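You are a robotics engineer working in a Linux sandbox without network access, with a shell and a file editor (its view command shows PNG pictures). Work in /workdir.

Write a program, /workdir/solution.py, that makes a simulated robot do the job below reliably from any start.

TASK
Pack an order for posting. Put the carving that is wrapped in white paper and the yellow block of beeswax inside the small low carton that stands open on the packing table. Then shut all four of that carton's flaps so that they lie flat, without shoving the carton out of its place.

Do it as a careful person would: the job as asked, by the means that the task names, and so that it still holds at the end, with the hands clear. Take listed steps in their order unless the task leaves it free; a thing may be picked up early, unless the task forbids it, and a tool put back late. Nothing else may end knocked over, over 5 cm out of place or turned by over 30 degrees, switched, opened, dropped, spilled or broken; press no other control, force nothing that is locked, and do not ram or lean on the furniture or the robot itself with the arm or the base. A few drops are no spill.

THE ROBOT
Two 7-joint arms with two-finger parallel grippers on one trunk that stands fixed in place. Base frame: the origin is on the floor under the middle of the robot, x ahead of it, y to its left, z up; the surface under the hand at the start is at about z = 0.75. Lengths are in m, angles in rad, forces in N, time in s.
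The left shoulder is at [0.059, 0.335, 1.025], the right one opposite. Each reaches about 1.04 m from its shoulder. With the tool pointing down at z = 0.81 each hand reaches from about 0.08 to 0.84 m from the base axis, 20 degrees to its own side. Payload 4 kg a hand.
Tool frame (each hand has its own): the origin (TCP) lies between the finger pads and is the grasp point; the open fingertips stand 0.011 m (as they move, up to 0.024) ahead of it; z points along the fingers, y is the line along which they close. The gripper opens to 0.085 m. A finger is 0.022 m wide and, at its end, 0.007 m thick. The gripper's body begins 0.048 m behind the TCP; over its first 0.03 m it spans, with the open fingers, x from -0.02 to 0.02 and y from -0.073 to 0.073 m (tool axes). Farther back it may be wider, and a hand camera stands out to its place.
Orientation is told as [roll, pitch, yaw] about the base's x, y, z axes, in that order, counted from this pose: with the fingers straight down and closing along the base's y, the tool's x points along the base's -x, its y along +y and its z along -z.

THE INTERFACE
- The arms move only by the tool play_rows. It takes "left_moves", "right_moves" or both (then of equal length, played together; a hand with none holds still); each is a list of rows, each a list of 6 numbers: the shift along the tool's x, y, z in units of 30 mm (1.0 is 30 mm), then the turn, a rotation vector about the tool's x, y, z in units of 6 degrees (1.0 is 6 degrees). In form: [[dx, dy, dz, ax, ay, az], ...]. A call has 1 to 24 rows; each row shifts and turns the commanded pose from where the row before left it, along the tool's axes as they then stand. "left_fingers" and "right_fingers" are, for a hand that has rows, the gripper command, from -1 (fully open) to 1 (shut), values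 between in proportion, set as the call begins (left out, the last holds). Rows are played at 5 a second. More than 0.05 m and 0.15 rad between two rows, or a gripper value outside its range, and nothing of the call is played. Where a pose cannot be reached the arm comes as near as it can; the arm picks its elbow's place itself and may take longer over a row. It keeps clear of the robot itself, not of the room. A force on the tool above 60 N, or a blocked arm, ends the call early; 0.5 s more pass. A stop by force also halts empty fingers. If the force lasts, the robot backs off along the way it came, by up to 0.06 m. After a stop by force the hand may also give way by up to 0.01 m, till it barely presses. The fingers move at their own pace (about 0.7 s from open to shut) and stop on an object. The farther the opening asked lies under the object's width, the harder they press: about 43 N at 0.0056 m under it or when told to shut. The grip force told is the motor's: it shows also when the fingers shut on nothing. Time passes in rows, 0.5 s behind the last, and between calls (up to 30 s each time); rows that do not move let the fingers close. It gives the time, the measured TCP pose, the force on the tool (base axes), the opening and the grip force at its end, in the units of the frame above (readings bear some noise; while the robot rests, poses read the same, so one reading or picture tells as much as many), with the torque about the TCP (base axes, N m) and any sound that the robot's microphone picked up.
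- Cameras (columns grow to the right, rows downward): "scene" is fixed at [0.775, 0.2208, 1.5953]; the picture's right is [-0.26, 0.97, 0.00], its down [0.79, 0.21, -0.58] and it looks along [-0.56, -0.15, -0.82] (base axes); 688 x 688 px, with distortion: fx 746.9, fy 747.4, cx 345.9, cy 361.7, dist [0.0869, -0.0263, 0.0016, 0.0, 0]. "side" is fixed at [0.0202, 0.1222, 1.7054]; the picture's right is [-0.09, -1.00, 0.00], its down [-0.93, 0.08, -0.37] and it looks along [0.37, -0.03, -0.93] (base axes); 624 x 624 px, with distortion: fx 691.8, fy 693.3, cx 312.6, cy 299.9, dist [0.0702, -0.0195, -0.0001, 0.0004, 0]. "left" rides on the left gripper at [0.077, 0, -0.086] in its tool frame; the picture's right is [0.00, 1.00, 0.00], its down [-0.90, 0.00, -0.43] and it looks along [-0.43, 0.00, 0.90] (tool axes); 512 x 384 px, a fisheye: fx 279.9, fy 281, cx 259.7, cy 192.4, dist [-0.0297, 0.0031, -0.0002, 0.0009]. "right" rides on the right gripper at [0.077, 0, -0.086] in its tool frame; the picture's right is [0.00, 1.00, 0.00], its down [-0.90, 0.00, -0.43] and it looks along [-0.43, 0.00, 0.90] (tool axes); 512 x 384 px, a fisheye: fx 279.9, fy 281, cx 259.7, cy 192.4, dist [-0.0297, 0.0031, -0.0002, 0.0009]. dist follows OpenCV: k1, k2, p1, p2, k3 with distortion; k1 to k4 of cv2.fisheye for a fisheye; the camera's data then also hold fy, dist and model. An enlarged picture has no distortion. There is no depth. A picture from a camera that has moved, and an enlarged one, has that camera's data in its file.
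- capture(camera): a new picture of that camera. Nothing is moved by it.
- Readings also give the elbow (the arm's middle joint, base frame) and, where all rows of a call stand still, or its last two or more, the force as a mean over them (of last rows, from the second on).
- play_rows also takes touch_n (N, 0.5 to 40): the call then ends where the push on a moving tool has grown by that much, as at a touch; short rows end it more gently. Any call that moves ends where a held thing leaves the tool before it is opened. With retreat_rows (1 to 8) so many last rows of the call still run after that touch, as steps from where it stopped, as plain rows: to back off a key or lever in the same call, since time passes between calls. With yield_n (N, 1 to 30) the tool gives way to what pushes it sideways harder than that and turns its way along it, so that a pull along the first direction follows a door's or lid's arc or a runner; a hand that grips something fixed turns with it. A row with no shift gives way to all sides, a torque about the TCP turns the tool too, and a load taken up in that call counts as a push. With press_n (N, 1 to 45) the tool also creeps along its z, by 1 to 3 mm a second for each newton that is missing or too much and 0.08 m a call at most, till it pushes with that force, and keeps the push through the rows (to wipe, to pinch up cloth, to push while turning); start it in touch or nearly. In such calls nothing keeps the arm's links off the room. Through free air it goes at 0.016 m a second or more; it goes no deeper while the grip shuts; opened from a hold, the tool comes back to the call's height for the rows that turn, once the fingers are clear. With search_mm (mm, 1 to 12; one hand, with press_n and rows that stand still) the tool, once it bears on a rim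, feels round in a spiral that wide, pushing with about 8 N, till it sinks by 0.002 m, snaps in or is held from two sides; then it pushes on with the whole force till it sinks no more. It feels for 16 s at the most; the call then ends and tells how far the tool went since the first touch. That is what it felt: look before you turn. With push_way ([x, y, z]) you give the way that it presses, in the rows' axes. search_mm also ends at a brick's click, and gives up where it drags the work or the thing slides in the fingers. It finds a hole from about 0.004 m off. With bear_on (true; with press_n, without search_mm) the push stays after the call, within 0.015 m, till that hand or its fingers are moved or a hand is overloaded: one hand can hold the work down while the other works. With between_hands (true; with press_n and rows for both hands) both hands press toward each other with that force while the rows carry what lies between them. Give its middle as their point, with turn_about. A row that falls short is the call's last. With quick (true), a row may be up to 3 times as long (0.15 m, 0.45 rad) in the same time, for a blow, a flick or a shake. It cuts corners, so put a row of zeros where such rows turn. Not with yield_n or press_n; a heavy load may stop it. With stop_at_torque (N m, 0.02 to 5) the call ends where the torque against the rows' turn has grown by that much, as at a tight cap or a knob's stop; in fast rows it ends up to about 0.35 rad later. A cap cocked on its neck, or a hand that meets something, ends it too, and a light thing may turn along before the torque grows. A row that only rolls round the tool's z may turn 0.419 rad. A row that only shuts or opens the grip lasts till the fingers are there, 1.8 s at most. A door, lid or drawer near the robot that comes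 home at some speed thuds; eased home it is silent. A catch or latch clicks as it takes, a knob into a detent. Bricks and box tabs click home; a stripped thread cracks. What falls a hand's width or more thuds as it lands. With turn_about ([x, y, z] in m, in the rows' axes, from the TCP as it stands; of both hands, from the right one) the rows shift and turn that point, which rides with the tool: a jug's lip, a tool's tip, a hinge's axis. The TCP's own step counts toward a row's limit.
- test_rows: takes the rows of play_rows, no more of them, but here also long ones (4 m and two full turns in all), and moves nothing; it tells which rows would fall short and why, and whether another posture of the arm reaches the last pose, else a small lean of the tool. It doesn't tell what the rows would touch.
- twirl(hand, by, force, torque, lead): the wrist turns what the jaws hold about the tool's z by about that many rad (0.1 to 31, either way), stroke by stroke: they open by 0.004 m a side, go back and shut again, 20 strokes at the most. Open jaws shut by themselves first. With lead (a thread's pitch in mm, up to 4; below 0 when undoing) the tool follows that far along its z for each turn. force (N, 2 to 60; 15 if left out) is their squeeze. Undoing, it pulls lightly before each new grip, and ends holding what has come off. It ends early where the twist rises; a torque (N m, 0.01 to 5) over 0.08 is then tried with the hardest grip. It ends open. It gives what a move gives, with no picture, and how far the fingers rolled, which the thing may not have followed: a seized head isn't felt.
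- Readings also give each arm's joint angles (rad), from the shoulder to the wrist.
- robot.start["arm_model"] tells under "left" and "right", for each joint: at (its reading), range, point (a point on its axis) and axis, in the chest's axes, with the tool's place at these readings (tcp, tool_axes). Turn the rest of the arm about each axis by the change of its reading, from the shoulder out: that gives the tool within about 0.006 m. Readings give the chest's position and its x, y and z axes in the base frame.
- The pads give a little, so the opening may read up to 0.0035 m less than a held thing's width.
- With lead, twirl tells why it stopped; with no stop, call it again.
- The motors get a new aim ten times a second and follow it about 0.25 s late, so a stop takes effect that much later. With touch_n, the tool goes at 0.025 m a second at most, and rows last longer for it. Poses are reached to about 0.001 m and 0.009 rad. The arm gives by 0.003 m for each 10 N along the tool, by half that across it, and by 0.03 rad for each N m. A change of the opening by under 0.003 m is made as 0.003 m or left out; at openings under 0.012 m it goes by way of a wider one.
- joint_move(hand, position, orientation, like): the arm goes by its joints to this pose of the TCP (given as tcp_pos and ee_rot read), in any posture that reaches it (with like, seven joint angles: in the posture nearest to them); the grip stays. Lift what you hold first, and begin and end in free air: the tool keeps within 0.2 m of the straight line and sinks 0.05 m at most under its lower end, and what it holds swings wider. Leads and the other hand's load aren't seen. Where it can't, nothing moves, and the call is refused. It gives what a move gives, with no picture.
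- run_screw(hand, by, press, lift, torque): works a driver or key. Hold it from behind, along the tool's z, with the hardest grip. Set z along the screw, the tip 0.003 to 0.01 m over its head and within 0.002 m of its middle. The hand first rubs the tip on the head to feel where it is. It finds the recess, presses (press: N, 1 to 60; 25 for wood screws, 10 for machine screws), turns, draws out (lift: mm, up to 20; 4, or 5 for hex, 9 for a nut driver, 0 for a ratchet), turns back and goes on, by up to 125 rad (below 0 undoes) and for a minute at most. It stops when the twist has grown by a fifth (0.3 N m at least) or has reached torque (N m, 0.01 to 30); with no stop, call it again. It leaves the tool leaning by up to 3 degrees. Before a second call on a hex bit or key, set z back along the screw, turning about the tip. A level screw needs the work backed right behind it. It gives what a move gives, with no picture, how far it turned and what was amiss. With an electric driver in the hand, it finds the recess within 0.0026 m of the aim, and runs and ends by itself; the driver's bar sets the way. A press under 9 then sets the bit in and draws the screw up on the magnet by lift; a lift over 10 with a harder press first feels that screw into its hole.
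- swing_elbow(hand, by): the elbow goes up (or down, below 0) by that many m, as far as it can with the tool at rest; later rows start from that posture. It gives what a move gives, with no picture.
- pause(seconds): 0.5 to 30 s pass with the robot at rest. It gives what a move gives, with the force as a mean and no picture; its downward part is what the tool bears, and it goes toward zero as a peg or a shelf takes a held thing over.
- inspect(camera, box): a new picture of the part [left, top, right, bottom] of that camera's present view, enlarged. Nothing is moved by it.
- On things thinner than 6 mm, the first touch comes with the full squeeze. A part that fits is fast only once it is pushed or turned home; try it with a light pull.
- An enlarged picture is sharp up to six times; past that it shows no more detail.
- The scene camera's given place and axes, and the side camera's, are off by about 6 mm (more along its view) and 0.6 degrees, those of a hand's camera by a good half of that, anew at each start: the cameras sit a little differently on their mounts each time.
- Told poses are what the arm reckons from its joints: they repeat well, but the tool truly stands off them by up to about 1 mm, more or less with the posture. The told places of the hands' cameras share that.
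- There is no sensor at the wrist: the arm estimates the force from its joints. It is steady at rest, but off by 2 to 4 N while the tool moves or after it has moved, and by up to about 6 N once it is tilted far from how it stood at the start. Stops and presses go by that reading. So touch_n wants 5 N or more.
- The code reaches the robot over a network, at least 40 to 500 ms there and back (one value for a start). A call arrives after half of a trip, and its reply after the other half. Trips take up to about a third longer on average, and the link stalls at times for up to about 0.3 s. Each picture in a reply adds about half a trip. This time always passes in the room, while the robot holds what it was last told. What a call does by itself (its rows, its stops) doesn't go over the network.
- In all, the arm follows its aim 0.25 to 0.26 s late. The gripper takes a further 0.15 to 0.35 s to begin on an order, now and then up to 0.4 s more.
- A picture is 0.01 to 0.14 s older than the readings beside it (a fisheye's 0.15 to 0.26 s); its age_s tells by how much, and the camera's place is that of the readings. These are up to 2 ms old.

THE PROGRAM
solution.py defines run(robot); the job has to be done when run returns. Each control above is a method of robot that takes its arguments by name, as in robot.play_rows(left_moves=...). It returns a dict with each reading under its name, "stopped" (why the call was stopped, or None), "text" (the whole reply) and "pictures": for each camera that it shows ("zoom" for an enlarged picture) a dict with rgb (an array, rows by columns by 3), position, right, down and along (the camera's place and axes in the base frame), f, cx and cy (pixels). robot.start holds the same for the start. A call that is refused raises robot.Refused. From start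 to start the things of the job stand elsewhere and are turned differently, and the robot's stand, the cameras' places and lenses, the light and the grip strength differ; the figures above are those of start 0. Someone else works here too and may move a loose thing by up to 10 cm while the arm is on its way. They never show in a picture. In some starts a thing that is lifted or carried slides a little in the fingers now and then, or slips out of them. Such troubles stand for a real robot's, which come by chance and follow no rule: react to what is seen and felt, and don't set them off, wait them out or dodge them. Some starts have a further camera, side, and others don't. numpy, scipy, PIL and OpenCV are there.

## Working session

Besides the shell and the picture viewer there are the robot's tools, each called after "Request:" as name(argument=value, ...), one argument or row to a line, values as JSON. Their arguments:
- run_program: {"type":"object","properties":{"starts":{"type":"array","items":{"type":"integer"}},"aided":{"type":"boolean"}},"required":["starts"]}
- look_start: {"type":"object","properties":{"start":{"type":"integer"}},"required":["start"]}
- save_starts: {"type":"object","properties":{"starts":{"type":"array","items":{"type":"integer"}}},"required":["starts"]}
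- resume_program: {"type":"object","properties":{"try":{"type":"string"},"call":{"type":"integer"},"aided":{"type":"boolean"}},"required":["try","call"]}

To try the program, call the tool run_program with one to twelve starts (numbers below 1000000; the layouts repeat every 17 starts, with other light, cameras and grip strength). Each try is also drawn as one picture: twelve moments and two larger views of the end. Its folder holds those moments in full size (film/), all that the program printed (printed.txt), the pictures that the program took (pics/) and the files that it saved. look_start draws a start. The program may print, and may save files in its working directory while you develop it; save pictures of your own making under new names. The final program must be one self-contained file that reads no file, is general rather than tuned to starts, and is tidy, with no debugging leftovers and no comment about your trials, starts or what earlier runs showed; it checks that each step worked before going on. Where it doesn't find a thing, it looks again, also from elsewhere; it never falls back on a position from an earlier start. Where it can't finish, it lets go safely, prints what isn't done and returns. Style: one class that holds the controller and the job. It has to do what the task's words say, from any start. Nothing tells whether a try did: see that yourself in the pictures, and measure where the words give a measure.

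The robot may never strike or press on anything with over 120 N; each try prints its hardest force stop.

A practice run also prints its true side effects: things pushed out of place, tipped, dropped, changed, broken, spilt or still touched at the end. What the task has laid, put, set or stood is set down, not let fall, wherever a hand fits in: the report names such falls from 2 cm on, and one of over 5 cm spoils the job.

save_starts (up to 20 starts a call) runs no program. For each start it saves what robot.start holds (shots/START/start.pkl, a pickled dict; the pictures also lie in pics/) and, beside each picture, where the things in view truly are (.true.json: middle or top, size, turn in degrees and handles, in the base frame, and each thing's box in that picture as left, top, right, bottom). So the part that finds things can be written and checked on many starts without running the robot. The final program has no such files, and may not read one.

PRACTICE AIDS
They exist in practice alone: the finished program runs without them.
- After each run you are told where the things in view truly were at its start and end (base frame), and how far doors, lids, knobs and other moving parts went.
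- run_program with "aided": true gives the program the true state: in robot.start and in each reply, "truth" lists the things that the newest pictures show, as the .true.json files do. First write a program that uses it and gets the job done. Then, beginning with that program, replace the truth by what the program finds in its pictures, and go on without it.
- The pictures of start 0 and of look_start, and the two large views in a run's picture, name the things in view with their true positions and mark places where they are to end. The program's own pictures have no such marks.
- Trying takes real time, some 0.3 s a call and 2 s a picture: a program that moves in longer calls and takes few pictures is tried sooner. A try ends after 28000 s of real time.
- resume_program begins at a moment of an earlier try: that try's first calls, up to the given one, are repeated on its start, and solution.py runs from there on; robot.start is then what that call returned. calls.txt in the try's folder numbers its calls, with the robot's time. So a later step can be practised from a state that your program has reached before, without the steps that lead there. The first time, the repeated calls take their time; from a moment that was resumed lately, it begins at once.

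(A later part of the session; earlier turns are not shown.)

```bash
cd /workdir; wc -l dev/core.py; cat dev/core.py | sed -n 1,460p
```

```text
889 dev/core.py
"""Packs the beeswax and the wrapped carving into the low carton, then folds its four flaps shut.

The wax goes in crosswise and is slid to one end; the carving (the parcel) goes in lengthwise beside it.
Things are found by their outlines: a coarse search over the table, then a fit of box models to the edges.
"""
import cv2
import numpy as np

UP = np.array([0.0, 0.0, 1.0])
TABLE = 0.75

# A state is [x, y, z of the underside, yaw], followed by pitch and roll or, for the carton, by four flap angles.
SIZE = {'wax': np.array([0.0795, 0.05, 0.026]), 'parcel': np.array([0.1175, 0.0475, 0.031]),
        'carton': np.array([0.19, 0.10, 0.066])}
ROUNDING = {'wax': 0.003, 'parcel': 0.003, 'carton': 0.0}
CARD = 0.004
FLOOR = TABLE + 0.003
INNER_END = 0.092
FLAP_LENGTH = 0.048
FLAP_OPEN = np.radians(110)
# For each flap, the short ones first: the way it faces, its hinge's offset and height, and half its width.
FLAPS = [(0.0, 0.095, 0.068, 0.045), (np.pi, 0.095, 0.068, 0.045),
         (-np.pi / 2, 0.05, 0.073, 0.09), (np.pi / 2, 0.05, 0.073, 0.09)]

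# The rectangle that each thing shows from above: half length, half width, height, and a clear step of its cue.
TOP_VIEW = {'wax': (0.04, 0.025, 0.02, 0.5), 'parcel': (0.058, 0.0235, 0.029, 0.08),
            'carton': (0.111, 0.066, 0.115, 0.3)}
FAINT_STEP = {'wax': 0.08, 'parcel': 0.04, 'carton': 0.08}
CELL = 0.004
FAINT_FIT, GOOD_FIT, SURE_FIT = 0.45, 0.6, 0.8
# How far a camera's shift and turn may be off: all of them, or only its place along its view.
WHOLE_MOUNT = np.array([0.003, 0.003, 0.005, 0.005, 0.005, 0.005])
DEPTH_ONLY = np.array([0, 0, 0.003, 0, 0, 0])

SIDE = {'left': 1, 'right': -1}
ROW_SHIFT, ROW_TURN = 0.03, np.radians(6)
HANGING = np.diag([-1.0, 1.0, -1.0])
ELBOW_UP = [-0.55, 0.25, 0.0, 1.45, 0.0, 1.45, 0.0]
WRIST = 0.31
FULL_OPENING = 0.085
SHUT_TIP = 0.024
CARRY = 0.945
# How far the fingertips reach down a thing's sides, and the lowest TCP at which the knuckles clear the carton.
GRIP_DEPTH = {'wax': 0.021, 'parcel': 0.017}
LOWEST = {'wax': 0.783, 'parcel': 0.803}


# ---- geometry

def wrap(angle, period=2 * np.pi):
    return (angle + period / 2) % period - period / 2


def unit(angle):
    return np.array([np.cos(angle), np.sin(angle), 0.0])


def flat(point):
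    return np.array([point[0], point[1], 0.0])


def turn(vector):
    return cv2.Rodrigues(np.array(vector, float))[0]


def tool_axes(yaw, lean):
    return turn(lean) @ turn(yaw * UP) @ HANGING


def from_shoulder(hand, point):
    return point[:3] - np.array([0.06, 0.33 * SIDE[hand], 1.025])


def bearing(hand, point):
    return np.arctan2(*from_shoulder(hand, point)[1::-1])


def least_lean(hand, point, back=0.0):
    """The smallest tilt that lets the wrist reach, with the TCP `back` behind the point on the tool's axis."""
    wrist = from_shoulder(hand, point + (WRIST + back) * UP)
    distance = np.hypot(*wrist[:2])
    # Nearer in, the elbow would fold up fully, or the upper arm would swing back past the upright.
    nearest = np.sqrt(max(0.255 ** 2 - wrist[2] ** 2, 0.335 ** 2 - (wrist[2] - 0.42) ** 2))
    excess = distance - np.clip(distance, nearest, np.sqrt(0.715 ** 2 - wrist[2] ** 2))
    return np.cross(flat(wrist) / distance, UP) * np.arcsin(np.clip(excess / (WRIST + back), -0.6, 0.6))


def thing_boxes(kind, state):
    """A thing as a list of boxes: (middle, axes as columns, half sizes)."""
    half = SIZE[kind] / 2
    if kind != 'carton':
        rolled = turn([state[5], 0, 0])
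        axes = turn(state[3] * UP) @ turn([0, state[4], 0]) @ rolled
        return [(state[:3] + abs(rolled[2]) @ half * UP, axes, half - ROUNDING[kind])]
    boxes = [(state[:3], turn(state[3] * UP), np.r_[half[:2] - CARD, CARD / 2])]
    for number, (facing, offset, height, width) in enumerate(FLAPS):
        wall = turn((state[3] + facing) * UP)
        flap = wall @ turn([0, state[4 + number] - np.pi, 0])
        hinge = state[:3] + offset * wall[:, 0] + height * UP
        wall_half = np.array([CARD / 2, width + 0.001 if number > 1 else half[1], (height - CARD / 2) / 2])
        flap_half = np.array([FLAP_LENGTH / 2 + CARD / 4, width, CARD / 2])
        boxes += [(state[:3] + wall @ [offset - CARD / 2, 0, wall_half[2]], wall, wall_half),
                  (hinge + flap[:, 0] * (FLAP_LENGTH - flap_half[0]), flap, flap_half)]
    return boxes


def on_edge(state):
    return state[5] > 1


def extent(kind, state, way):
    """How long the wax or the parcel is in a direction."""
    return abs(way @ thing_boxes(kind, state)[0][1]) @ SIZE[kind]


def gripper_boxes(tcp, axes, opening):
    """The hand as boxes: its body and, on each side, the fingertip and the knuckle."""
    tip = np.interp(opening, [0, 0.05, 0.07, FULL_OPENING], [SHUT_TIP, 0.021, 0.016, 0.011])
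    spans = [((-0.035, 0.035), (-0.04, 0.04), (-0.14, -0.048))]
    for side in (-1, 1):
        spans += [((-0.013, 0.013), side * (opening / 2 + np.array([-0.002, 0.012])), (tip - 0.04, tip + 0.002)),
                  ((-0.021, 0.021), side * (opening / 2 + np.array([-0.004, 0.036])), (-0.1, tip - 0.035))]
    return [(tcp + axes @ np.mean(span, axis=1), axes, np.ptp(span, axis=1) / 2) for span in spans]


def box_points(boxes, numbers, places):
    middles, axes, _ = map(np.array, zip(*boxes))
    return middles[numbers] + np.einsum('nij,nj->ni', axes[numbers], places)


def clearance(tcp, yaw, boxes):
    """The gap that fingers, knuckles and camera keep from the boxes while the open hand comes down to tcp."""
    lattice = np.stack(np.meshgrid(*[np.linspace(-1, 1, 13)] * 3), -1).reshape(-1, 3)
    points = np.concatenate([middle + lattice * half @ axes.T for middle, axes, half in boxes])
    x, y, z = ((points - tcp) @ tool_axes(yaw, np.zeros(3))).T
    parts = [(0.0, 0.012, 0.048, 0.02), (0.0, 0.021, 0.073, -0.02), (0.025, 0.075, 0.03, -0.06)]
    return min(np.max([abs(x - middle) - thick, abs(y) - wide, z - low], axis=0).min()
               for middle, thick, wide, low in parts)


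def hidden(eye, points, boxes, depth=1.0):
    """Which sight lines from the eye meet a box before they have gone `depth` times as far as their points."""
    hit = np.zeros(points.shape[:-1], bool)
    for middle, axes, half in boxes:
        origin, way = (eye - middle) @ axes, (points - eye) @ axes + 1e-12
        a, b = (-half - origin) / way, (half - origin) / way
        hit |= np.maximum(np.minimum(a, b).max(-1), 0) < np.minimum(np.maximum(a, b).min(-1), depth)
    return hit


# ---- vision

def make_view(picture, mount, blockers):
    """A picture balanced on the white table. For each thing it marks the pixels of that thing's colour and
    holds a cue that is higher on the thing than around it."""
    rgb = cv2.GaussianBlur(picture['rgb'].astype(np.float32), (0, 0), 0.8)
    pixels = rgb[::4, ::4].reshape(-1, 3)
    pale = pixels.min(1)
    rgb /= np.maximum(np.median(pixels[pale >= np.percentile(pale, 80)], axis=0), 1)
    red, green, blue = cv2.split(rgb)
    brown = (red - blue) / (red + blue + 0.08)
    yellow = (green - blue) / (green + blue + 0.08) + (red + green) / 2 - blue
    colours = {'wax': yellow > 0.5, 'parcel': (brown < 0.11) & (blue > 0.12), 'carton': brown > 0.15}
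    colours = {kind: cv2.dilate(mask.astype(np.float32), np.ones((3, 3))) for kind, mask in colours.items()}
    cues = {'wax': yellow, 'parcel': np.log(blue + 0.1), 'carton': np.clip(brown, 0, 0.5)}
    axes = np.array([picture['right'], picture['down'], picture['along']]).T
    return dict(picture, rgb=rgb, colours=colours, cues=cues, axes=axes, eye=np.array(picture['position']),
                mount=mount, blockers=blockers)


def project(view, points):
    """The pixels of points. The view's mount is its camera's small shift and turn from the told pose."""
    local = ((points - view['eye']) @ view['axes'] - view['mount'][:3]) @ turn(view['mount'][3:])
    xy = local[..., :2] / np.maximum(local[..., 2:], 1e-3)
    r = np.maximum(np.linalg.norm(xy, axis=-1, keepdims=True), 1e-9)
    k = view.get('dist', np.zeros(5))
    if view.get('model') == 'fisheye':
        ray = np.arctan(r)
        xy = xy / r * ray * np.polyval([k[3], k[2], k[1], k[0], 1], ray ** 2)
    else:
        r2, skew = np.minimum(r, 1) ** 2, np.array([k[3], k[2]])
        xy = xy * (np.polyval([k[4], k[1], k[0], 1], r2) + 2 * np.clip(xy, -1, 1) @ skew[:, None]) + r2 * skew
    return xy * [view['f'], view.get('fy', view['f'])] + [view['cx'], view['cy']]


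def sample(image, pixels):
    return cv2.remap(image, pixels.astype(np.float32), None, cv2.INTER_LINEAR, borderMode=cv2.BORDER_REPLICATE)


def in_sight(view, points, pixels):
    inside = np.all((pixels > 4) & (pixels < np.array(view['rgb'].shape[1::-1]) - 5), axis=-1)
    return inside & ~hidden(view['eye'], points, view['blockers'])


def outline(view, kind, boxes):
    """Points on the rims that the boxes show in a view: for each its box, its place in that box, the way out."""
    found = []
    for number, (middle, axes, half) in enumerate(boxes):
        eye = (view['eye'] - middle) @ axes
        for along in np.flatnonzero(half > CARD):
            across = [(along + 1) % 3, (along + 2) % 3]
            for signs in ((1, 1), (1, -1), (-1, 1), (-1, -1)):
                if np.sum(signs * eye[across] > half[across]) == 1:
                    places = np.zeros((int(half[along] / 0.002), 3))
                    places[:, along] = np.linspace(0.002 - half[along], half[along] - 0.002, len(places))
                    places[:, across] = signs * half[across]
                    out = np.cross(places[0] - eye, np.eye(3)[along])
                    out *= np.sign(out @ places[0]) / np.linalg.norm(out)
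                    found.append((np.full(len(places), number), places + ROUNDING[kind] * out,
                                  np.tile(axes @ out, (len(places), 1))))
    return map(np.concatenate, zip(*found))


def find_edges(view, kind, state, span):
    """Looks for the picture's edge up to `span` pixels to either side of each visible point of the outline."""
    boxes = thing_boxes(kind, state)
    numbers, places, outs = outline(view, kind, boxes)
    points = box_points(boxes, numbers, places)
    beyond = points + outs * np.linalg.norm(points - view['eye'], axis=1, keepdims=True) / view['f'] * [[[0.3]], [[3]]]
    pixels = project(view, points)
    keep = in_sight(view, points, pixels) & ~hidden(view['eye'], beyond, boxes, np.inf).any(0)
    if not keep.any():
        return None
    pixels, normals = pixels[keep], (project(view, beyond[1]) - pixels)[keep]
    normals /= np.linalg.norm(normals, axis=1, keepdims=True)
    offsets = np.arange(-span - 2, span + 2.1, 0.5)
    lines = pixels[:, None] + offsets[:, None] * normals[:, None]
    colour, cue = sample(view['rgb'], lines), sample(view['cues'][kind], lines)
    drop = (cue[:, :-8] - cue[:, 8:]) / FAINT_STEP[kind] * sample(view['colours'][kind], lines)[:, :-8]
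    sharp = np.linalg.norm(colour[:, 3:-5] - colour[:, 5:-3], axis=2) * np.clip(drop, 0, 1)
    offsets = offsets[4:-4]
    best = np.argmax(sharp * np.exp(-0.5 * (offsets / span) ** 2), axis=1)
    weights = sharp ** 2 * (abs(offsets - offsets[best, None]) < 1.6) + 1e-12
    gaps = weights @ offsets / weights.sum(1)
    return dict(view=view, numbers=numbers[keep], places=places[keep], normals=normals, gaps=gaps,
                targets=pixels + gaps[:, None] * normals, trust=np.clip(drop[np.arange(len(best)), best] - 0.5, 0, 1))


def match(view, kind, state, play=0.002):
    """The share of the thing's visible outline that lies on an edge of the picture, within that play."""
    slack = max(2, play * view['f'] / np.linalg.norm(state[:3] - view['eye']))
    edges = find_edges(view, kind, state, np.ceil(slack) + 2)
    return float(edges['trust'] @ (abs(edges['gaps']) < slack) / max(len(edges['gaps']), 35)) if edges else 0.0


def fit(views, kind, state, spread, mount_spread=DEPTH_ONLY, spans=(14, 9, 5, 3)):
    """Moves the state, and the views' common mount, till the outline lies on the edges; gives (share, state, mount).

    The spreads tell how far each number may be off; one with no spread stays as it is."""
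    guess, scale = np.r_[state, views[0]['mount']], np.r_[spread, mount_spread]
    free = np.diag(scale)[:, scale > 0]
    change = np.zeros(free.shape[1])

    def misses(values, found):
        boxes, mount = thing_boxes(kind, values[:-6]), values[-6:]
        pixels = [project(dict(e['view'], mount=mount), box_points(boxes, e['numbers'], e['places'])) for e in found]
        return np.concatenate([np.sum((p - e['targets']) * e['normals'], axis=1) for p, e in zip(pixels, found)])

    for span in spans:
        now = guess + free @ change
        found = list(filter(None, [find_edges(dict(view, mount=now[-6:]), kind, now[:-6], span) for view in views]))
        if not found:
            break
        trust, miss = np.concatenate([e['trust'] for e in found]), misses(now, found)
        slopes = np.array([misses(now + 0.01 * way, found) - miss for way in free.T]).T / 0.01
        step = np.zeros(len(change))
        for width in (span, span / 2, span / 4, span / 4):
            weighted = slopes.T * 0.3 * trust / (1 + ((miss + slopes @ step) / width) ** 2) ** 2
            step = -np.linalg.solve(weighted @ slopes + np.eye(len(change)), weighted @ miss + change)
        change += step
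    state, mount = np.split(guess + free @ change, [len(state)])
    return min(match(dict(view, mount=mount), kind, state) for view in views), state, mount


def best(*results):
    return max(results, key=lambda result: result[0])


def refit(view, kind, state):
    """The share of the outline that fits, and the state, of a thing that lies about there."""
    return fit([view], kind, state, np.r_[0.02, 0.02, 0, 0.2, 0.15 * (state[4:] > 1)])[:2]


def read_flaps(view, state, least=50):
    """The carton's state with each flap at the angle that fits best, if that is clearly better than the old one."""
    def score(trial):
        return match(view, 'carton', trial, 0.008) + match(view, 'carton', trial, 0.004) / 2

    for number in range(4, 8):
        trials = [np.r_[state[:number], angle, state[number + 1:]] for angle in np.radians([0, *range(least, 181, 5)])]
        _, state = best((score(state) + 0.06, state), *[(score(trial), trial) for trial in trials])
    return state


def ground_slopes(views, kind, grid):
    """How the thing's cue falls and rises over the grid, as the views agree on it; each step counts up to 1."""
    height, contrast = TOP_VIEW[kind][2:]
    points, total, count = grid + height * UP, 0, 0
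    for view in views:
        pixels = project(view, points)
        seen = in_sight(view, points, pixels)[..., None]
        slope = np.stack(np.gradient(cv2.GaussianBlur(sample(view['cues'][kind], pixels), (0, 0), 1)), -1)
        steep = np.linalg.norm(slope, axis=-1, keepdims=True) + 1e-9
        near = cv2.dilate(sample(view['colours'][kind], pixels), np.ones((3, 3)))[..., None]
        total, count = total + slope / steep * np.tanh(2.5 * steep / contrast) * near * seen, count + seen
    return total / np.maximum(count, max(1, len(views) / 2))


def table_grid(middle, reach):
    steps = [np.arange(m - e, m + e, CELL) for m, e in zip(middle, reach)]
    return np.stack(np.meshgrid(*steps, [TABLE], indexing='ij'), -1)[:, :, 0]


def search(views, kind, middle=(0.49, 0.0), reach=(0.35, 0.72)):
    """The places in a region that look most like the thing, as (share of the outline that fits, state), best first."""
    grid, yaws = table_grid(middle, reach), np.radians(np.arange(0, 180, 10))
    slope = ground_slopes(views, kind, grid)
    steep = np.linalg.norm(slope, axis=-1) + 1e-9
    cells = np.ceil(np.hypot(*TOP_VIEW[kind][:2]) / CELL) + 1
    x, y = np.mgrid[-cells:cells + 1, -cells:cells + 1] * CELL
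    scores = np.zeros((len(yaws),) + steep.shape)
    for score, yaw in zip(scores, yaws):
        for side in range(4):
            (c, s, _), (depth, span) = unit(yaw + side * np.pi / 2), np.roll(TOP_VIEW[kind][:2], side)
            line = np.maximum(1 - abs(c * x + s * y - depth) / CELL, 0) * (abs(c * y - s * x) < 0.9 * span)
            facing = (np.maximum(slope @ [-c, -s] / steep, 0) ** 8 * steep).astype(np.float32)
            score += np.sqrt(abs(cv2.filter2D(facing, -1, line / line.sum(), borderType=cv2.BORDER_CONSTANT)))
    found = []
    for _ in range(4):
        k, i, j = np.unravel_index(np.argmax(scores), scores.shape)
        score = (scores[k, i, j] / 4) ** 2
        scores[:, np.linalg.norm(grid - grid[i, j], axis=-1) < 0.03] = 0
        state = np.r_[grid[i, j], yaws[k], [FLAP_OPEN] * 4 if kind == 'carton' else [0, 0]]
        fits = sorted((refit(view, kind, state) for view in views), key=lambda result: -result[0])
        found.append((score * np.mean([share for share, _ in fits[:3]]), *fits[0]))
    return [result[1:] for result in sorted(found, key=lambda result: -result[0])]


class Packer:
    """The controller and the job."""

    def __init__(self, robot):
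        self.robot = robot
        self.reading = robot.start
        self.aim = {hand: self.pose(hand) for hand in SIDE}
        self.mounts = {}
        self.where = {}
        self.hand = 'left'
        self.overview = []
        self.held = None
        self.blocked = []
        self.to_do = ['put the beeswax into the carton', 'put the carving into the carton', 'shut the flaps']

    # ---- moving

    def pose(self, hand):
        """The measured TCP as (position, yaw, lean)."""
        roll, pitch, yaw = self.reading[hand + '_ee_rot']
        frame = turn(yaw * UP) @ turn([0, pitch, 0]) @ turn([roll, 0, 0])
        lean = np.cross(UP, frame[:, 2]) / np.sinc(np.arccos(min(frame[2, 2], 1)) / np.pi)
        ahead = turn(-lean) @ frame[:, 0]
        return np.array(self.reading[hand + '_tcp_pos']), np.arctan2(ahead[1], ahead[0]), lean

    def opening(self):
        return self.reading[self.hand + '_width']

    def twist(self, point, yaw):
        """The angle that the last joint would have at this pose."""
        position, old_yaw, _ = self.pose(self.hand)
        turned = yaw - old_yaw - bearing(self.hand, point) + bearing(self.hand, position)
        return wrap(self.reading[self.hand + '_joint angles'][6] - SIDE[self.hand] * turned)

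    def easy_yaw(self, point, yaw):
        """Of a yaw and its opposite, the one that keeps the last joint farther from its limits."""
        return min((yaw, yaw + np.pi), key=lambda option: abs(self.twist(point, option)))

    def move(self, points, yaw=None, lean=None, step=0.04, **options):
        """Takes the working hand through the points in straight lines; tells whether it got to the last."""
        hand, rows = self.hand, []
        here, here_yaw, here_lean = self.aim[hand]
        turning = 0 if yaw is None else wrap(yaw - here_yaw)
        if abs(turning) > 0.3:
            turning = (bearing(hand, points[0]) - bearing(hand, here)
                       - SIDE[hand] * (self.twist(points[0], yaw) - self.reading[hand + '_joint angles'][6]))
            turning += wrap(yaw - here_yaw - turning)
        for point in points:
            tilting = (least_lean(hand, point) if lean is None else lean) - here_lean
            count = int(max(np.linalg.norm(point - here) / step, (abs(turning) + np.linalg.norm(tilting)) / 0.14)) + 1
            axes = [tool_axes(here_yaw + t * turning, here_lean + t * tilting) for t in np.linspace(0, 1, count + 1)]
            for before, after in zip(axes, axes[1:]):
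                shift, spin = (point - here) @ before / count, cv2.Rodrigues(before.T @ after)[0].ravel()
                rows.append(np.r_[shift / ROW_SHIFT, spin / ROW_TURN].tolist())
            here, here_yaw, here_lean, turning = point, here_yaw + turning, here_lean + tilting, 0
        rows.append([0.0] * 6)
        for first in range(0, len(rows), 24):
            self.reading = self.robot.play_rows(**{hand + '_moves': rows[first:first + 24]}, **options)
            if self.reading['stopped']:
                break
        position, yaw, lean = self.pose(hand)
        errors = position - here, wrap(yaw - here_yaw), lean - here_lean
        arrived = (not self.reading['stopped'] and np.linalg.norm(errors[0]) < 0.004
                   and np.linalg.norm(np.r_[errors[1:]]) < 0.03)
        # Rows add to the commanded pose, which is not told: follow it, drawn toward what is measured.
        pull = 0.4 if arrived and 'press_n' not in options else 1
        self.aim[hand] = tuple(aim + pull * error for aim, error in zip((here, here_yaw, here_lean), errors))
        return arrived

    def grip(self, opening):
        command = 1 - 2 * min(opening, FULL_OPENING) / FULL_OPENING
        self.reading = self.robot.play_rows(**{self.hand + '_moves': [[0.0] * 6], self.hand + '_fingers': command})

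    def rise(self):
        position = self.aim[self.hand][0]
        return position[2] > CARRY - 0.005 or self.move([flat(position) + CARRY * UP])

    def hover(self, point, yaw, height):
        """Points the tool at a place on the table from this height, leaning in where the arm is too short."""
        target = flat(point) + 0.8 * UP
        lean = least_lean(self.hand, target, height - 0.8)
        self.rise()
        return self.move([target + turn(lean) @ UP * (height - 0.8)], yaw, lean)

    def park(self, by_joints=False):
        """Takes the working hand out to its own side; by joints, it also gets its elbow up."""
        side = SIDE[self.hand]
        place, yaw = [0.42, 0.55 * side, 1.1], wrap(np.pi + 0.55 * side)
        self.rise()
        if by_joints:
            try:
                self.reading = self.robot.joint_move(hand=self.hand, position=place, orientation=[0.0, 0.0, yaw],
                                                     like=ELBOW_UP)
                self.aim[self.hand] = self.pose(self.hand)
                return
            except self.robot.Refused:
                pass
        self.move([np.array(place)], yaw)

    def use(self, hand):
        if self.hand != hand:
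            self.park()
        self.hand = hand

    def reaches(self, hand, state, lean):
        return np.linalg.norm(least_lean(hand, flat(state) + 0.86 * UP)) <= lean

    def nearest_hand(self, state):
        return min(SIDE, key=lambda hand: np.linalg.norm(from_shoulder(hand, state)))

    # ---- looking

    def view_of(self, camera, picture):
        blockers = []
        if camera in SIDE:
            position, yaw, lean = self.pose(camera)
            blockers = gripper_boxes(position, tool_axes(yaw, lean), self.reading[camera + '_width'])
        return make_view(picture, self.mounts.get(camera, np.zeros(6)), blockers)

    def capture(self, camera):
        reply = self.robot.capture(camera=camera)
        return self.view_of(camera, reply['pictures'][camera])
```

```bash
cd /workdir; cat dev/core.py | sed -n 460,900p
```

```text
        return self.view_of(camera, reply['pictures'][camera])

    def look(self, kind):
        """A new view from the working hand, which knows what may hide this thing."""
        view = self.capture(self.hand)
        if kind != 'carton':
            view['blockers'] += thing_boxes('carton', self.where['carton'])
        elif self.held:
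            view['blockers'] += [(middle, axes, half + 0.008) for middle, axes, half in thing_boxes(*self.in_hand())]
        return view

    def recognise(self, kind, view):
        """Seeks the thing in a close view, where it was and near there; tells how well it fits its old place."""
        old = self.where[kind]
        share, state = refit(view, kind, old)
        if share < SURE_FIT and kind == 'carton':
            share, state = best((share, state), refit(view, kind, read_flaps(view, old)))
        if share < SURE_FIT:
            share, state = best((share, state), search([view], kind, old[:2], (0.22, 0.22))[0])
        if share < SURE_FIT and kind != 'carton':
            rolled = refit(view, kind, np.r_[state[:5], np.pi / 2])
            share, state = rolled if rolled[0] > SURE_FIT else (share, state)
        if share > FAINT_FIT:
            self.where[kind] = state
        return share if np.linalg.norm(state[:2] - old[:2]) < 0.03 else 0.0

    def sure(self, kind, share):
        """Whether a fit leaves no doubt. On the table, other things can look much like the parcel."""
        return share > (GOOD_FIT if self.in_carton(kind) else SURE_FIT)

    def inspect(self, kind):
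        """Looks at a thing from right above it, if need be also from its side; gives the best (share, state)."""
        seen = []
        for angle in (0, 0, np.pi / 2):
            state = self.where[kind]
            self.hover(state, self.easy_yaw(state, state[3] + angle), 1.0 if kind == 'carton' else 0.96)
            seen.append((self.recognise(kind, self.look(kind)), self.where[kind]))
            if self.sure(kind, seen[-1][0]):
                break
        share, self.where[kind] = best(*seen)
        return share, self.where[kind]

    def survey(self, ahead, aside):
        """New views of the whole table: from each free hand, then from the fixed cameras."""
        views = []
        for hand in [self.hand] if self.held else SIDE:
            self.use(hand)
            self.rise()
            self.move([np.array([ahead, aside * SIDE[hand], 1.1])], np.pi)
            views.append(self.capture(hand))
        self.park()
        return views + [self.capture(camera) for camera in self.robot.start['pictures'] if camera not in SIDE]

    def locate(self, kind):
        """Finds a thing from close by. If it is not surely there, searches the table from several places."""
        hand, seen = self.hand, [self.inspect(kind)]
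        if self.sure(kind, seen[0][0]):
            return
        for ahead, aside in ((0.5, 0.25), (0.4, 0.1), (0.55, 0.4)):
            for _, self.where[kind] in search(self.survey(ahead, aside), kind)[:2]:
                self.use(hand if self.held else self.nearest_hand(self.where[kind]))
                seen.append(self.inspect(kind))
                if self.sure(kind, seen[-1][0]):
                    break
            self.use(hand)
            share, self.where[kind] = best(*seen)
            if share > GOOD_FIT:
                return
        raise RuntimeError(f'the {kind} was not found')

    def measure_carton(self):
        """Finds the carton. A hand's first two views of it, from opposite sides, also tell how its camera sits."""
        if self.hand in self.mounts:
            return self.locate('carton')
        state, views = self.where['carton'], []
        for side in (-1, 1):
            self.hover(state, bearing(self.hand, state) + side * np.pi / 2, 1.0)
            views.append(self.look('carton'))
        self.recognise('carton', views[-1])
        place, flaps = np.split(self.where['carton'], [4])
        untouched = abs(flaps - FLAP_OPEN) < 0.35
        share, state, mount = fit(views, 'carton', np.r_[place, np.where(untouched, FLAP_OPEN, flaps)],
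                                  np.r_[0.02, 0.02, 0, 0.2, np.where(untouched, 0.03, 0.15)], WHOLE_MOUNT)
        if share > GOOD_FIT:
            self.where['carton'], self.mounts[self.hand] = state, mount
        else:
            self.locate('carton')

    def in_carton(self, kind):
        carton = self.where['carton']
        offset = (self.where[kind][:3] - carton[:3]) @ turn(carton[3] * UP)
        return bool(np.all(abs(offset[:2]) < SIZE['carton'][:2] / 2 - CARD))

    def in_hand(self):
        """The held thing's kind, and its state by the way it was gripped."""
        kind, shift, drop = self.held
        position, yaw, _ = self.pose(self.hand)
        return kind, np.r_[position + shift * unit(yaw) - drop * UP, yaw, 0, 0]

    # ---- picking and placing

    def choose_grasp(self, kind):
        """The best way to grip a thing across its width, as (shift along it, yaw); None if the hand has no room."""
        state, options = self.where[kind], []
        others = [box for other in self.where if other != kind for box in thing_boxes(other, self.where[other])]
        for yaw in (state[3], state[3] + np.pi):
            for shift in np.array([0, -0.1, 0.1, -0.2, 0.2]) * SIZE[kind][0]:
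                tcp = flat(state) - shift * unit(yaw) + self.grip_height(kind) * UP
                gap, twist = clearance(tcp, yaw, others), abs(self.twist(tcp, yaw))
                tried = any(np.linalg.norm(tcp - place) < 0.03 and abs(wrap(yaw - old)) < 1
                            for place, old in self.blocked)
                if gap > 0.002 and twist < 2.9 and not tried:
                    options.append((60 * abs(shift) + 0.1 * twist - 150 * min(gap, 0.015), shift, yaw))
        return min(options)[1:] if options else None

    def grip_height(self, kind):
        return self.where[kind][2] + SIZE[kind][2] - GRIP_DEPTH[kind] + 0.021

    def drag(self, kind, toward):
        """Slides a thing toward a place with the shut fingers on its top. If it stands on edge, it is laid over."""
        state = self.where[kind]
        start, way = flat(state), flat(toward) - flat(state)
        yaw = state[3] + np.copysign(np.pi / 2, way @ unit(state[3] + np.pi / 2))
        if on_edge(state):
            start, way = start + (SIZE[kind][2] / 2 + 0.004) * unit(yaw), 0.025 * unit(yaw)
        else:
            way = 0.05 * unit(np.arctan2(way[1], way[0]))
        top = TABLE + extent(kind, state, UP) + SHUT_TIP
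        self.grip(0)
        self.move([start + CARRY * UP], yaw + np.pi * (abs(self.twist(state, yaw + np.pi)) < 2.9))
        self.move([start + (top - 0.002) * UP], touch_n=8)
        if self.pose(self.hand)[0][2] < top + 0.006:
            self.move([self.aim[self.hand][0]], press_n=8)
            self.move([self.aim[self.hand][0] + way], step=0.005, press_n=8)
            self.where[kind] = np.r_[start + way + TABLE * UP, state[3], 0, 0]
        self.blocked.clear()
        self.rise()

    def pick(self, kind):
        """Grips a thing that has just been found and lifts it; tells whether it is held."""
        grasp = self.choose_grasp(kind)
        if grasp is None or on_edge(self.where[kind]):
            self.drag(kind, self.free_spot(kind, self.where[kind][:2], (0.05, 0.05)))
            return False
        (shift, yaw), old, width = grasp, self.where[kind], SIZE[kind][1]
        place = flat(old) - shift * unit(yaw)
        self.grip(width + 0.024)
        if not self.move([place + CARRY * UP], yaw):
            return False
        if self.move([place + 0.84 * UP], touch_n=10):
            if self.recognise(kind, self.look(kind)) < GOOD_FIT:
                return False
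            state = self.where[kind]
            if np.linalg.norm(state[:2] - old[:2]) > 0.012 or abs(wrap(state[3] - yaw, np.pi)) > 0.15:
                return False
            yaw += wrap(state[3] - yaw, np.pi)
            place = flat(state) - shift * unit(yaw)
            if self.move([place + 0.83 * UP, place + self.grip_height(kind) * UP], yaw, touch_n=10):
                self.grip(0)
                if abs(self.opening() - width) > 0.008:
                    self.grip(width + 0.024)
                    return False
                self.held = kind, shift, self.grip_height(kind) - state[2]
                self.rise()
                return self.holding()
        self.blocked.append((place + self.grip_height(kind) * UP, yaw))
        return False

    def holding(self):
        """Whether the hand still holds its thing. One that has slipped out will be sought under the hand."""
        if self.held:
            kind, state = self.in_hand()
            if 'left the tool' in str(self.reading['stopped']) or self.opening() < SIZE[kind][1] - 0.008:
                self.where[kind] = np.r_[state[:2], TABLE, state[3:]]
                self.held = None
                self.grip(min(self.opening() + 0.01, SIZE[kind][1] + 0.007))
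                self.rise()
        return bool(self.held)

    def set_down(self, ground, lowest):
        """Lowers the held thing onto the ground under it and lets go, unless it is stopped well above it."""
        kind, _, drop = self.held
        place, height = flat(self.aim[self.hand][0]), max(ground + drop + 0.001, lowest)
        for _ in range(2):
            self.move([place + height * UP], touch_n=10)
            if not self.holding():
                return
            if self.pose(self.hand)[0][2] < max(ground + drop + 0.015, lowest + 0.003):
                self.where[kind] = np.r_[self.in_hand()[1][:2], ground, self.aim[self.hand][1], 0, 0]
                self.held = None
                self.grip(self.opening() + 0.007)
                break
            self.move([place + (self.pose(self.hand)[0][2] + 0.008) * UP])
        self.rise()

    def set_aside(self, place):
        self.rise()
        self.move([flat(place) + CARRY * UP], self.easy_yaw(place, place[3]))
        if self.holding():
            self.set_down(TABLE, TABLE)

    def free_spot(self, kind, middle=(0.44, 0.0), reach=(0.04, 0.2)):
        """The barest place and yaw in a region of the white table, in easy reach and away from the other things."""
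        grid, light, count = table_grid(middle, np.add(reach, 25 * CELL)), 0, 1e-6
        for view in self.overview:
            pixels = project(view, grid)
            seen = in_sight(view, grid, pixels)
            light, count = light + np.minimum(sample(view['rgb'], pixels)[..., 2], 0.8) * seen, count + seen
        cost = 2 * abs(grid[..., 0] - 0.44) - cv2.GaussianBlur(light / count, (0, 0), 12)
        for other in set(self.where) - {kind}:
            distance = np.linalg.norm(grid - self.where[other][:3], axis=-1)
            cost += 10 * np.maximum(SIZE[other][0] / 2 + 0.13 - distance, 0)
        grid, cost = grid[25:-25, 25:-25], cost[25:-25, 25:-25]
        return np.r_[grid[np.unravel_index(np.argmin(cost), cost.shape)], 0]

    def wax_in_carton(self):
        """The way toward the wax's end of the carton, and along it the wax's middle and its inner face."""
        carton, wax = self.where['carton'], self.where['wax']
        middle = (wax[:3] - carton[:3]) @ unit(carton[3])
        along = np.copysign(1, middle) * unit(carton[3])
        return along, abs(middle), abs(middle) - extent('wax', wax, along) / 2

    def berth(self, kind):
        """Where a thing is to be set down in the carton: the place, its yaw and the height of the ground there."""
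        carton = self.where['carton']
        if kind == 'wax':
            along = unit(carton[3]) * np.copysign(1, -from_shoulder(self.hand, carton) @ unit(carton[3]))
            return flat(carton) + 0.027 * along, carton[3] + np.pi / 2, FLOOR
        along, middle, face = self.wax_in_carton()
        if INNER_END + face > SIZE['parcel'][0] + 0.005:
            return flat(carton) + (face - INNER_END) / 2 * along, carton[3], FLOOR
        return flat(carton) + min(middle, 0.026) * along, carton[3], FLOOR + SIZE['wax'][2]

    def put_in(self, kind):
        """Carries the held thing over the carton, checks on both from there, and lowers it in."""
        for _ in range(3):
            place, yaw, _ = self.berth(kind)
            yaw = self.easy_yaw(place, yaw)
            arrived = self.move([place - self.held[1] * unit(yaw) + CARRY * UP], yaw)
            if not self.holding() or not arrived:
                return
            view = self.look('carton')
            share, carton = refit(view, 'carton', self.where['carton'])
            if share > GOOD_FIT and np.linalg.norm(carton[:2] - self.where['carton'][:2]) < 0.008:
                self.where['carton'][:4] = (self.where['carton'][:4] + carton[:4]) / 2
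                self.measure_grip(dict(view, blockers=view['blockers'][:-1]))
                break
            self.locate('carton')
            if not self.holding():
                return
        if min(self.where['carton'][4:]) < np.radians(95):
            return
        place, wanted, ground = self.berth(kind)
        self.move([place - self.held[1] * unit(yaw) + 0.915 * UP], yaw + wrap(wanted - yaw, np.pi))
        if self.holding():
            self.set_down(ground, LOWEST[kind])

    def measure_grip(self, view):
        """Sees whether the held thing has slid in the fingers."""
        kind, state = self.in_hand()
        share, state, _ = fit([view], kind, state, [0.006, 0.006, 0.006, 0.02, 0.05, 0], np.zeros(6), (24, 14, 9, 5, 3))
        if share > GOOD_FIT:
            position, yaw, _ = self.pose(self.hand)
            sag = abs(state[4]) * SIZE[kind][0] / 2
            self.held = kind, (state[:3] - position) @ unit(yaw), position[2] - state[2] + sag

    def best_hand(self, kind):
        """The hand that reaches the thing and, if it can be, the carton too."""
        state, carton = self.where[kind], self.where['carton']
        return min(SIDE, key=lambda hand: (not self.reaches(hand, state, 0.12), not self.reaches(hand, carton, 0.03),
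                                           np.linalg.norm(from_shoulder(hand, state))))

    def pack(self, kind):
        """Gets a thing into the carton. Where no hand reaches both, one lays it down for the other."""
        for _ in range(14):
            if self.in_carton(kind):
                self.locate(kind)
                if self.in_carton(kind):
                    return
            hand = self.best_hand(kind)
            self.use(hand)
            direct = self.reaches(hand, self.where['carton'], 0.03)
            if direct:
                self.measure_carton()
                self.spread_flaps()
            self.locate(kind)
            if self.in_carton(kind):
                return
            if not self.reaches(hand, self.where[kind], 0.2) or not self.pick(kind):
                continue
            if direct:
                self.put_in(kind)
            if self.holding():
                self.set_aside(self.where[kind] if direct else self.free_spot(kind))
            if self.held:
                break
        raise RuntimeError(f'the {kind} could not be got into the carton')

    def make_room(self):
        """Slides the wax to its end of the carton. If it lies askew, it is left flat for the parcel to lie on."""
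        for _ in range(3):
            along, _, face = self.wax_in_carton()
            wax, carton = self.where['wax'], self.where['carton']
            crosswise = abs(wrap(wax[3] - carton[3], np.pi)) > 1.1
            if face > 0.033 or not crosswise and not on_edge(wax):
                return
            if crosswise:
                self.push_wax(along, face)
            else:
                self.drag('wax', carton)
            self.locate('wax')

    def push_wax(self, along, face):
        """Puts the shut fingers down before the wax's inner face and pushes it nearly to the carton's end."""
        carton = self.where['carton']
        start, low = flat(carton) + (face - 0.017) * along, (FLOOR + 0.016 + SHUT_TIP) * UP
        self.grip(0)
        self.move([start + CARRY * UP], self.easy_yaw(start, carton[3] + np.pi / 2))
        self.move([start + 0.86 * UP])
        if self.move([start + low], touch_n=10):
            self.move([flat(carton) + 0.029 * along + low], step=0.005)
            self.move([flat(carton) + 0.02 * along + low])
            self.where['wax'][:2] += (0.038 - face) * along[:2]
        self.rise()

    # ---- flaps

    def by_flap(self, number, out, up):
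        """The TCP at which the near side of the shut fingers' tip is so far outside of a flap's hinge and above it."""
        carton, (facing, offset, height, _) = self.where['carton'], FLAPS[number]
        finger = 0.011 if number < 2 else 0.007
        return carton[:3] + (offset + out + finger) * unit(carton[3] + facing) + (height + up + SHUT_TIP) * UP

    def spread_flaps(self):
        """Pushes back any flap that leans over the opening."""
        carton = self.where['carton']
        for number in np.flatnonzero(carton[4:] < np.radians(95)):
            self.grip(0)
            self.move([self.by_flap(number, -0.06, 0.09)], self.easy_yaw(carton, carton[3]))
            if self.move([self.by_flap(number, -0.06, 0.015)], touch_n=10):
                self.move([self.by_flap(number, -0.025, 0.025), self.by_flap(number, -0.01, 0.03)], step=0.008)
            self.rise()
            carton[4 + number] = FLAP_OPEN

    def fold(self, number):
        """Swings a flap over with the shut fingers and presses it down; tells whether it was felt to lie flat."""
        carton = self.where['carton']
        start = np.clip(np.degrees(carton[4 + number]) + 20, 130 if number < 2 else 160, 180)
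        rising, falling = np.radians(np.arange(start, 89, -10)), np.radians(np.arange(80, 9, -10))
        arc = [(0.002 - 0.049 * np.cos(a), 0.049 * np.sin(a) - 0.014) for a in rising]
        arc += [(0.002 * np.sin(a) - 0.036 * np.cos(a), 0.036 * np.sin(a) + 0.002 * np.cos(a)) for a in falling]
        out, up = arc[0][0] + 0.008, arc[0][1] - 0.004
        self.rise()
        self.move([self.by_flap(number, out, 0.09)], self.easy_yaw(carton, carton[3]))
        self.move([self.by_flap(number, out, up)], touch_n=10)
        if self.pose(self.hand)[0][2] > self.by_flap(number, out, up + 0.008)[2]:
            return False
        self.move([self.by_flap(number, *point) for point in arc], step=0.012, touch_n=15)
        self.move([self.by_flap(number, -0.036, -0.004)], step=0.004, touch_n=8)
        height = self.pose(self.hand)[0][2] - self.by_flap(number, -0.036, 0)[2]
        carton[4 + number] = 0
        return -0.002 < height < 0.006

    def flaps_seen_up(self, angle):
        """Looks down at the carton with the hand turned by this angle; gives the flaps that seem not to lie flat."""
        carton = self.where['carton']
        self.hover(carton, self.easy_yaw(carton, carton[3] + angle), 1.0)
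        view = self.look('carton')
        share, state, _ = fit([view], 'carton', read_flaps(view, carton, 95), [0.01, 0.01, 0, 0.1] + [0.3] * 4)
        if share > GOOD_FIT:
            self.where['carton'] = state
        return np.flatnonzero(self.where['carton'][4:] > 0.45)

    def shut_pair(self, pair):
        """Folds two flaps till both are felt to lie flat; tells whether they also look so."""
        up = pair
        for angle in (0, np.pi / 2, np.pi / 4):
            not_felt = [number for number in up if not self.fold(number)]
            if not_felt:
                self.locate('carton')
            seen_up = self.flaps_seen_up(angle)
            up = [number for number in pair if number in not_felt or number in seen_up]
            if not up:
                break
        if not_felt:
            raise RuntimeError('a flap cannot be pressed flat')
        return not up

    def shut_flaps(self):
        """Folds the short flaps, then the long ones, which hold the short ones down."""
        if not self.reaches(self.hand, self.where['carton'], 0):
            self.use(self.nearest_hand(self.where['carton']))
        self.grip(0)
        self.measure_carton()
        self.shut_pair((0, 1))
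        if not self.shut_pair((2, 3)):
            raise RuntimeError('a flap does not stay flat')

    # ---- the job

    def do_job(self):
        self.overview = [self.view_of(camera, picture) for camera, picture in self.robot.start['pictures'].items()]
        for hand in SIDE:
            self.hand = hand
            self.park(by_joints=True)
        self.overview += [self.capture(hand) for hand in SIDE]
        self.where = {kind: search(self.overview, kind)[0][1] for kind in SIZE}
        self.hand = self.nearest_hand(self.where['carton'])
        self.pack('wax')
        self.make_room()
        self.to_do.pop(0)
        self.pack('parcel')
        self.to_do.pop(0)
        self.shut_flaps()
        self.to_do.pop(0)

    def run(self):
        try:
            self.do_job()
        except (RuntimeError, self.robot.Refused) as trouble:
            print(f'Stopped: {trouble}. Not done: {"; ".join(self.to_do)}.')
            if self.holding():
                self.set_aside(self.where[self.held[0]])
        else:
            print('The beeswax and the carving are in the carton, and its four flaps are shut.')
        self.park()


def run(robot):
    Packer(robot).run()
```

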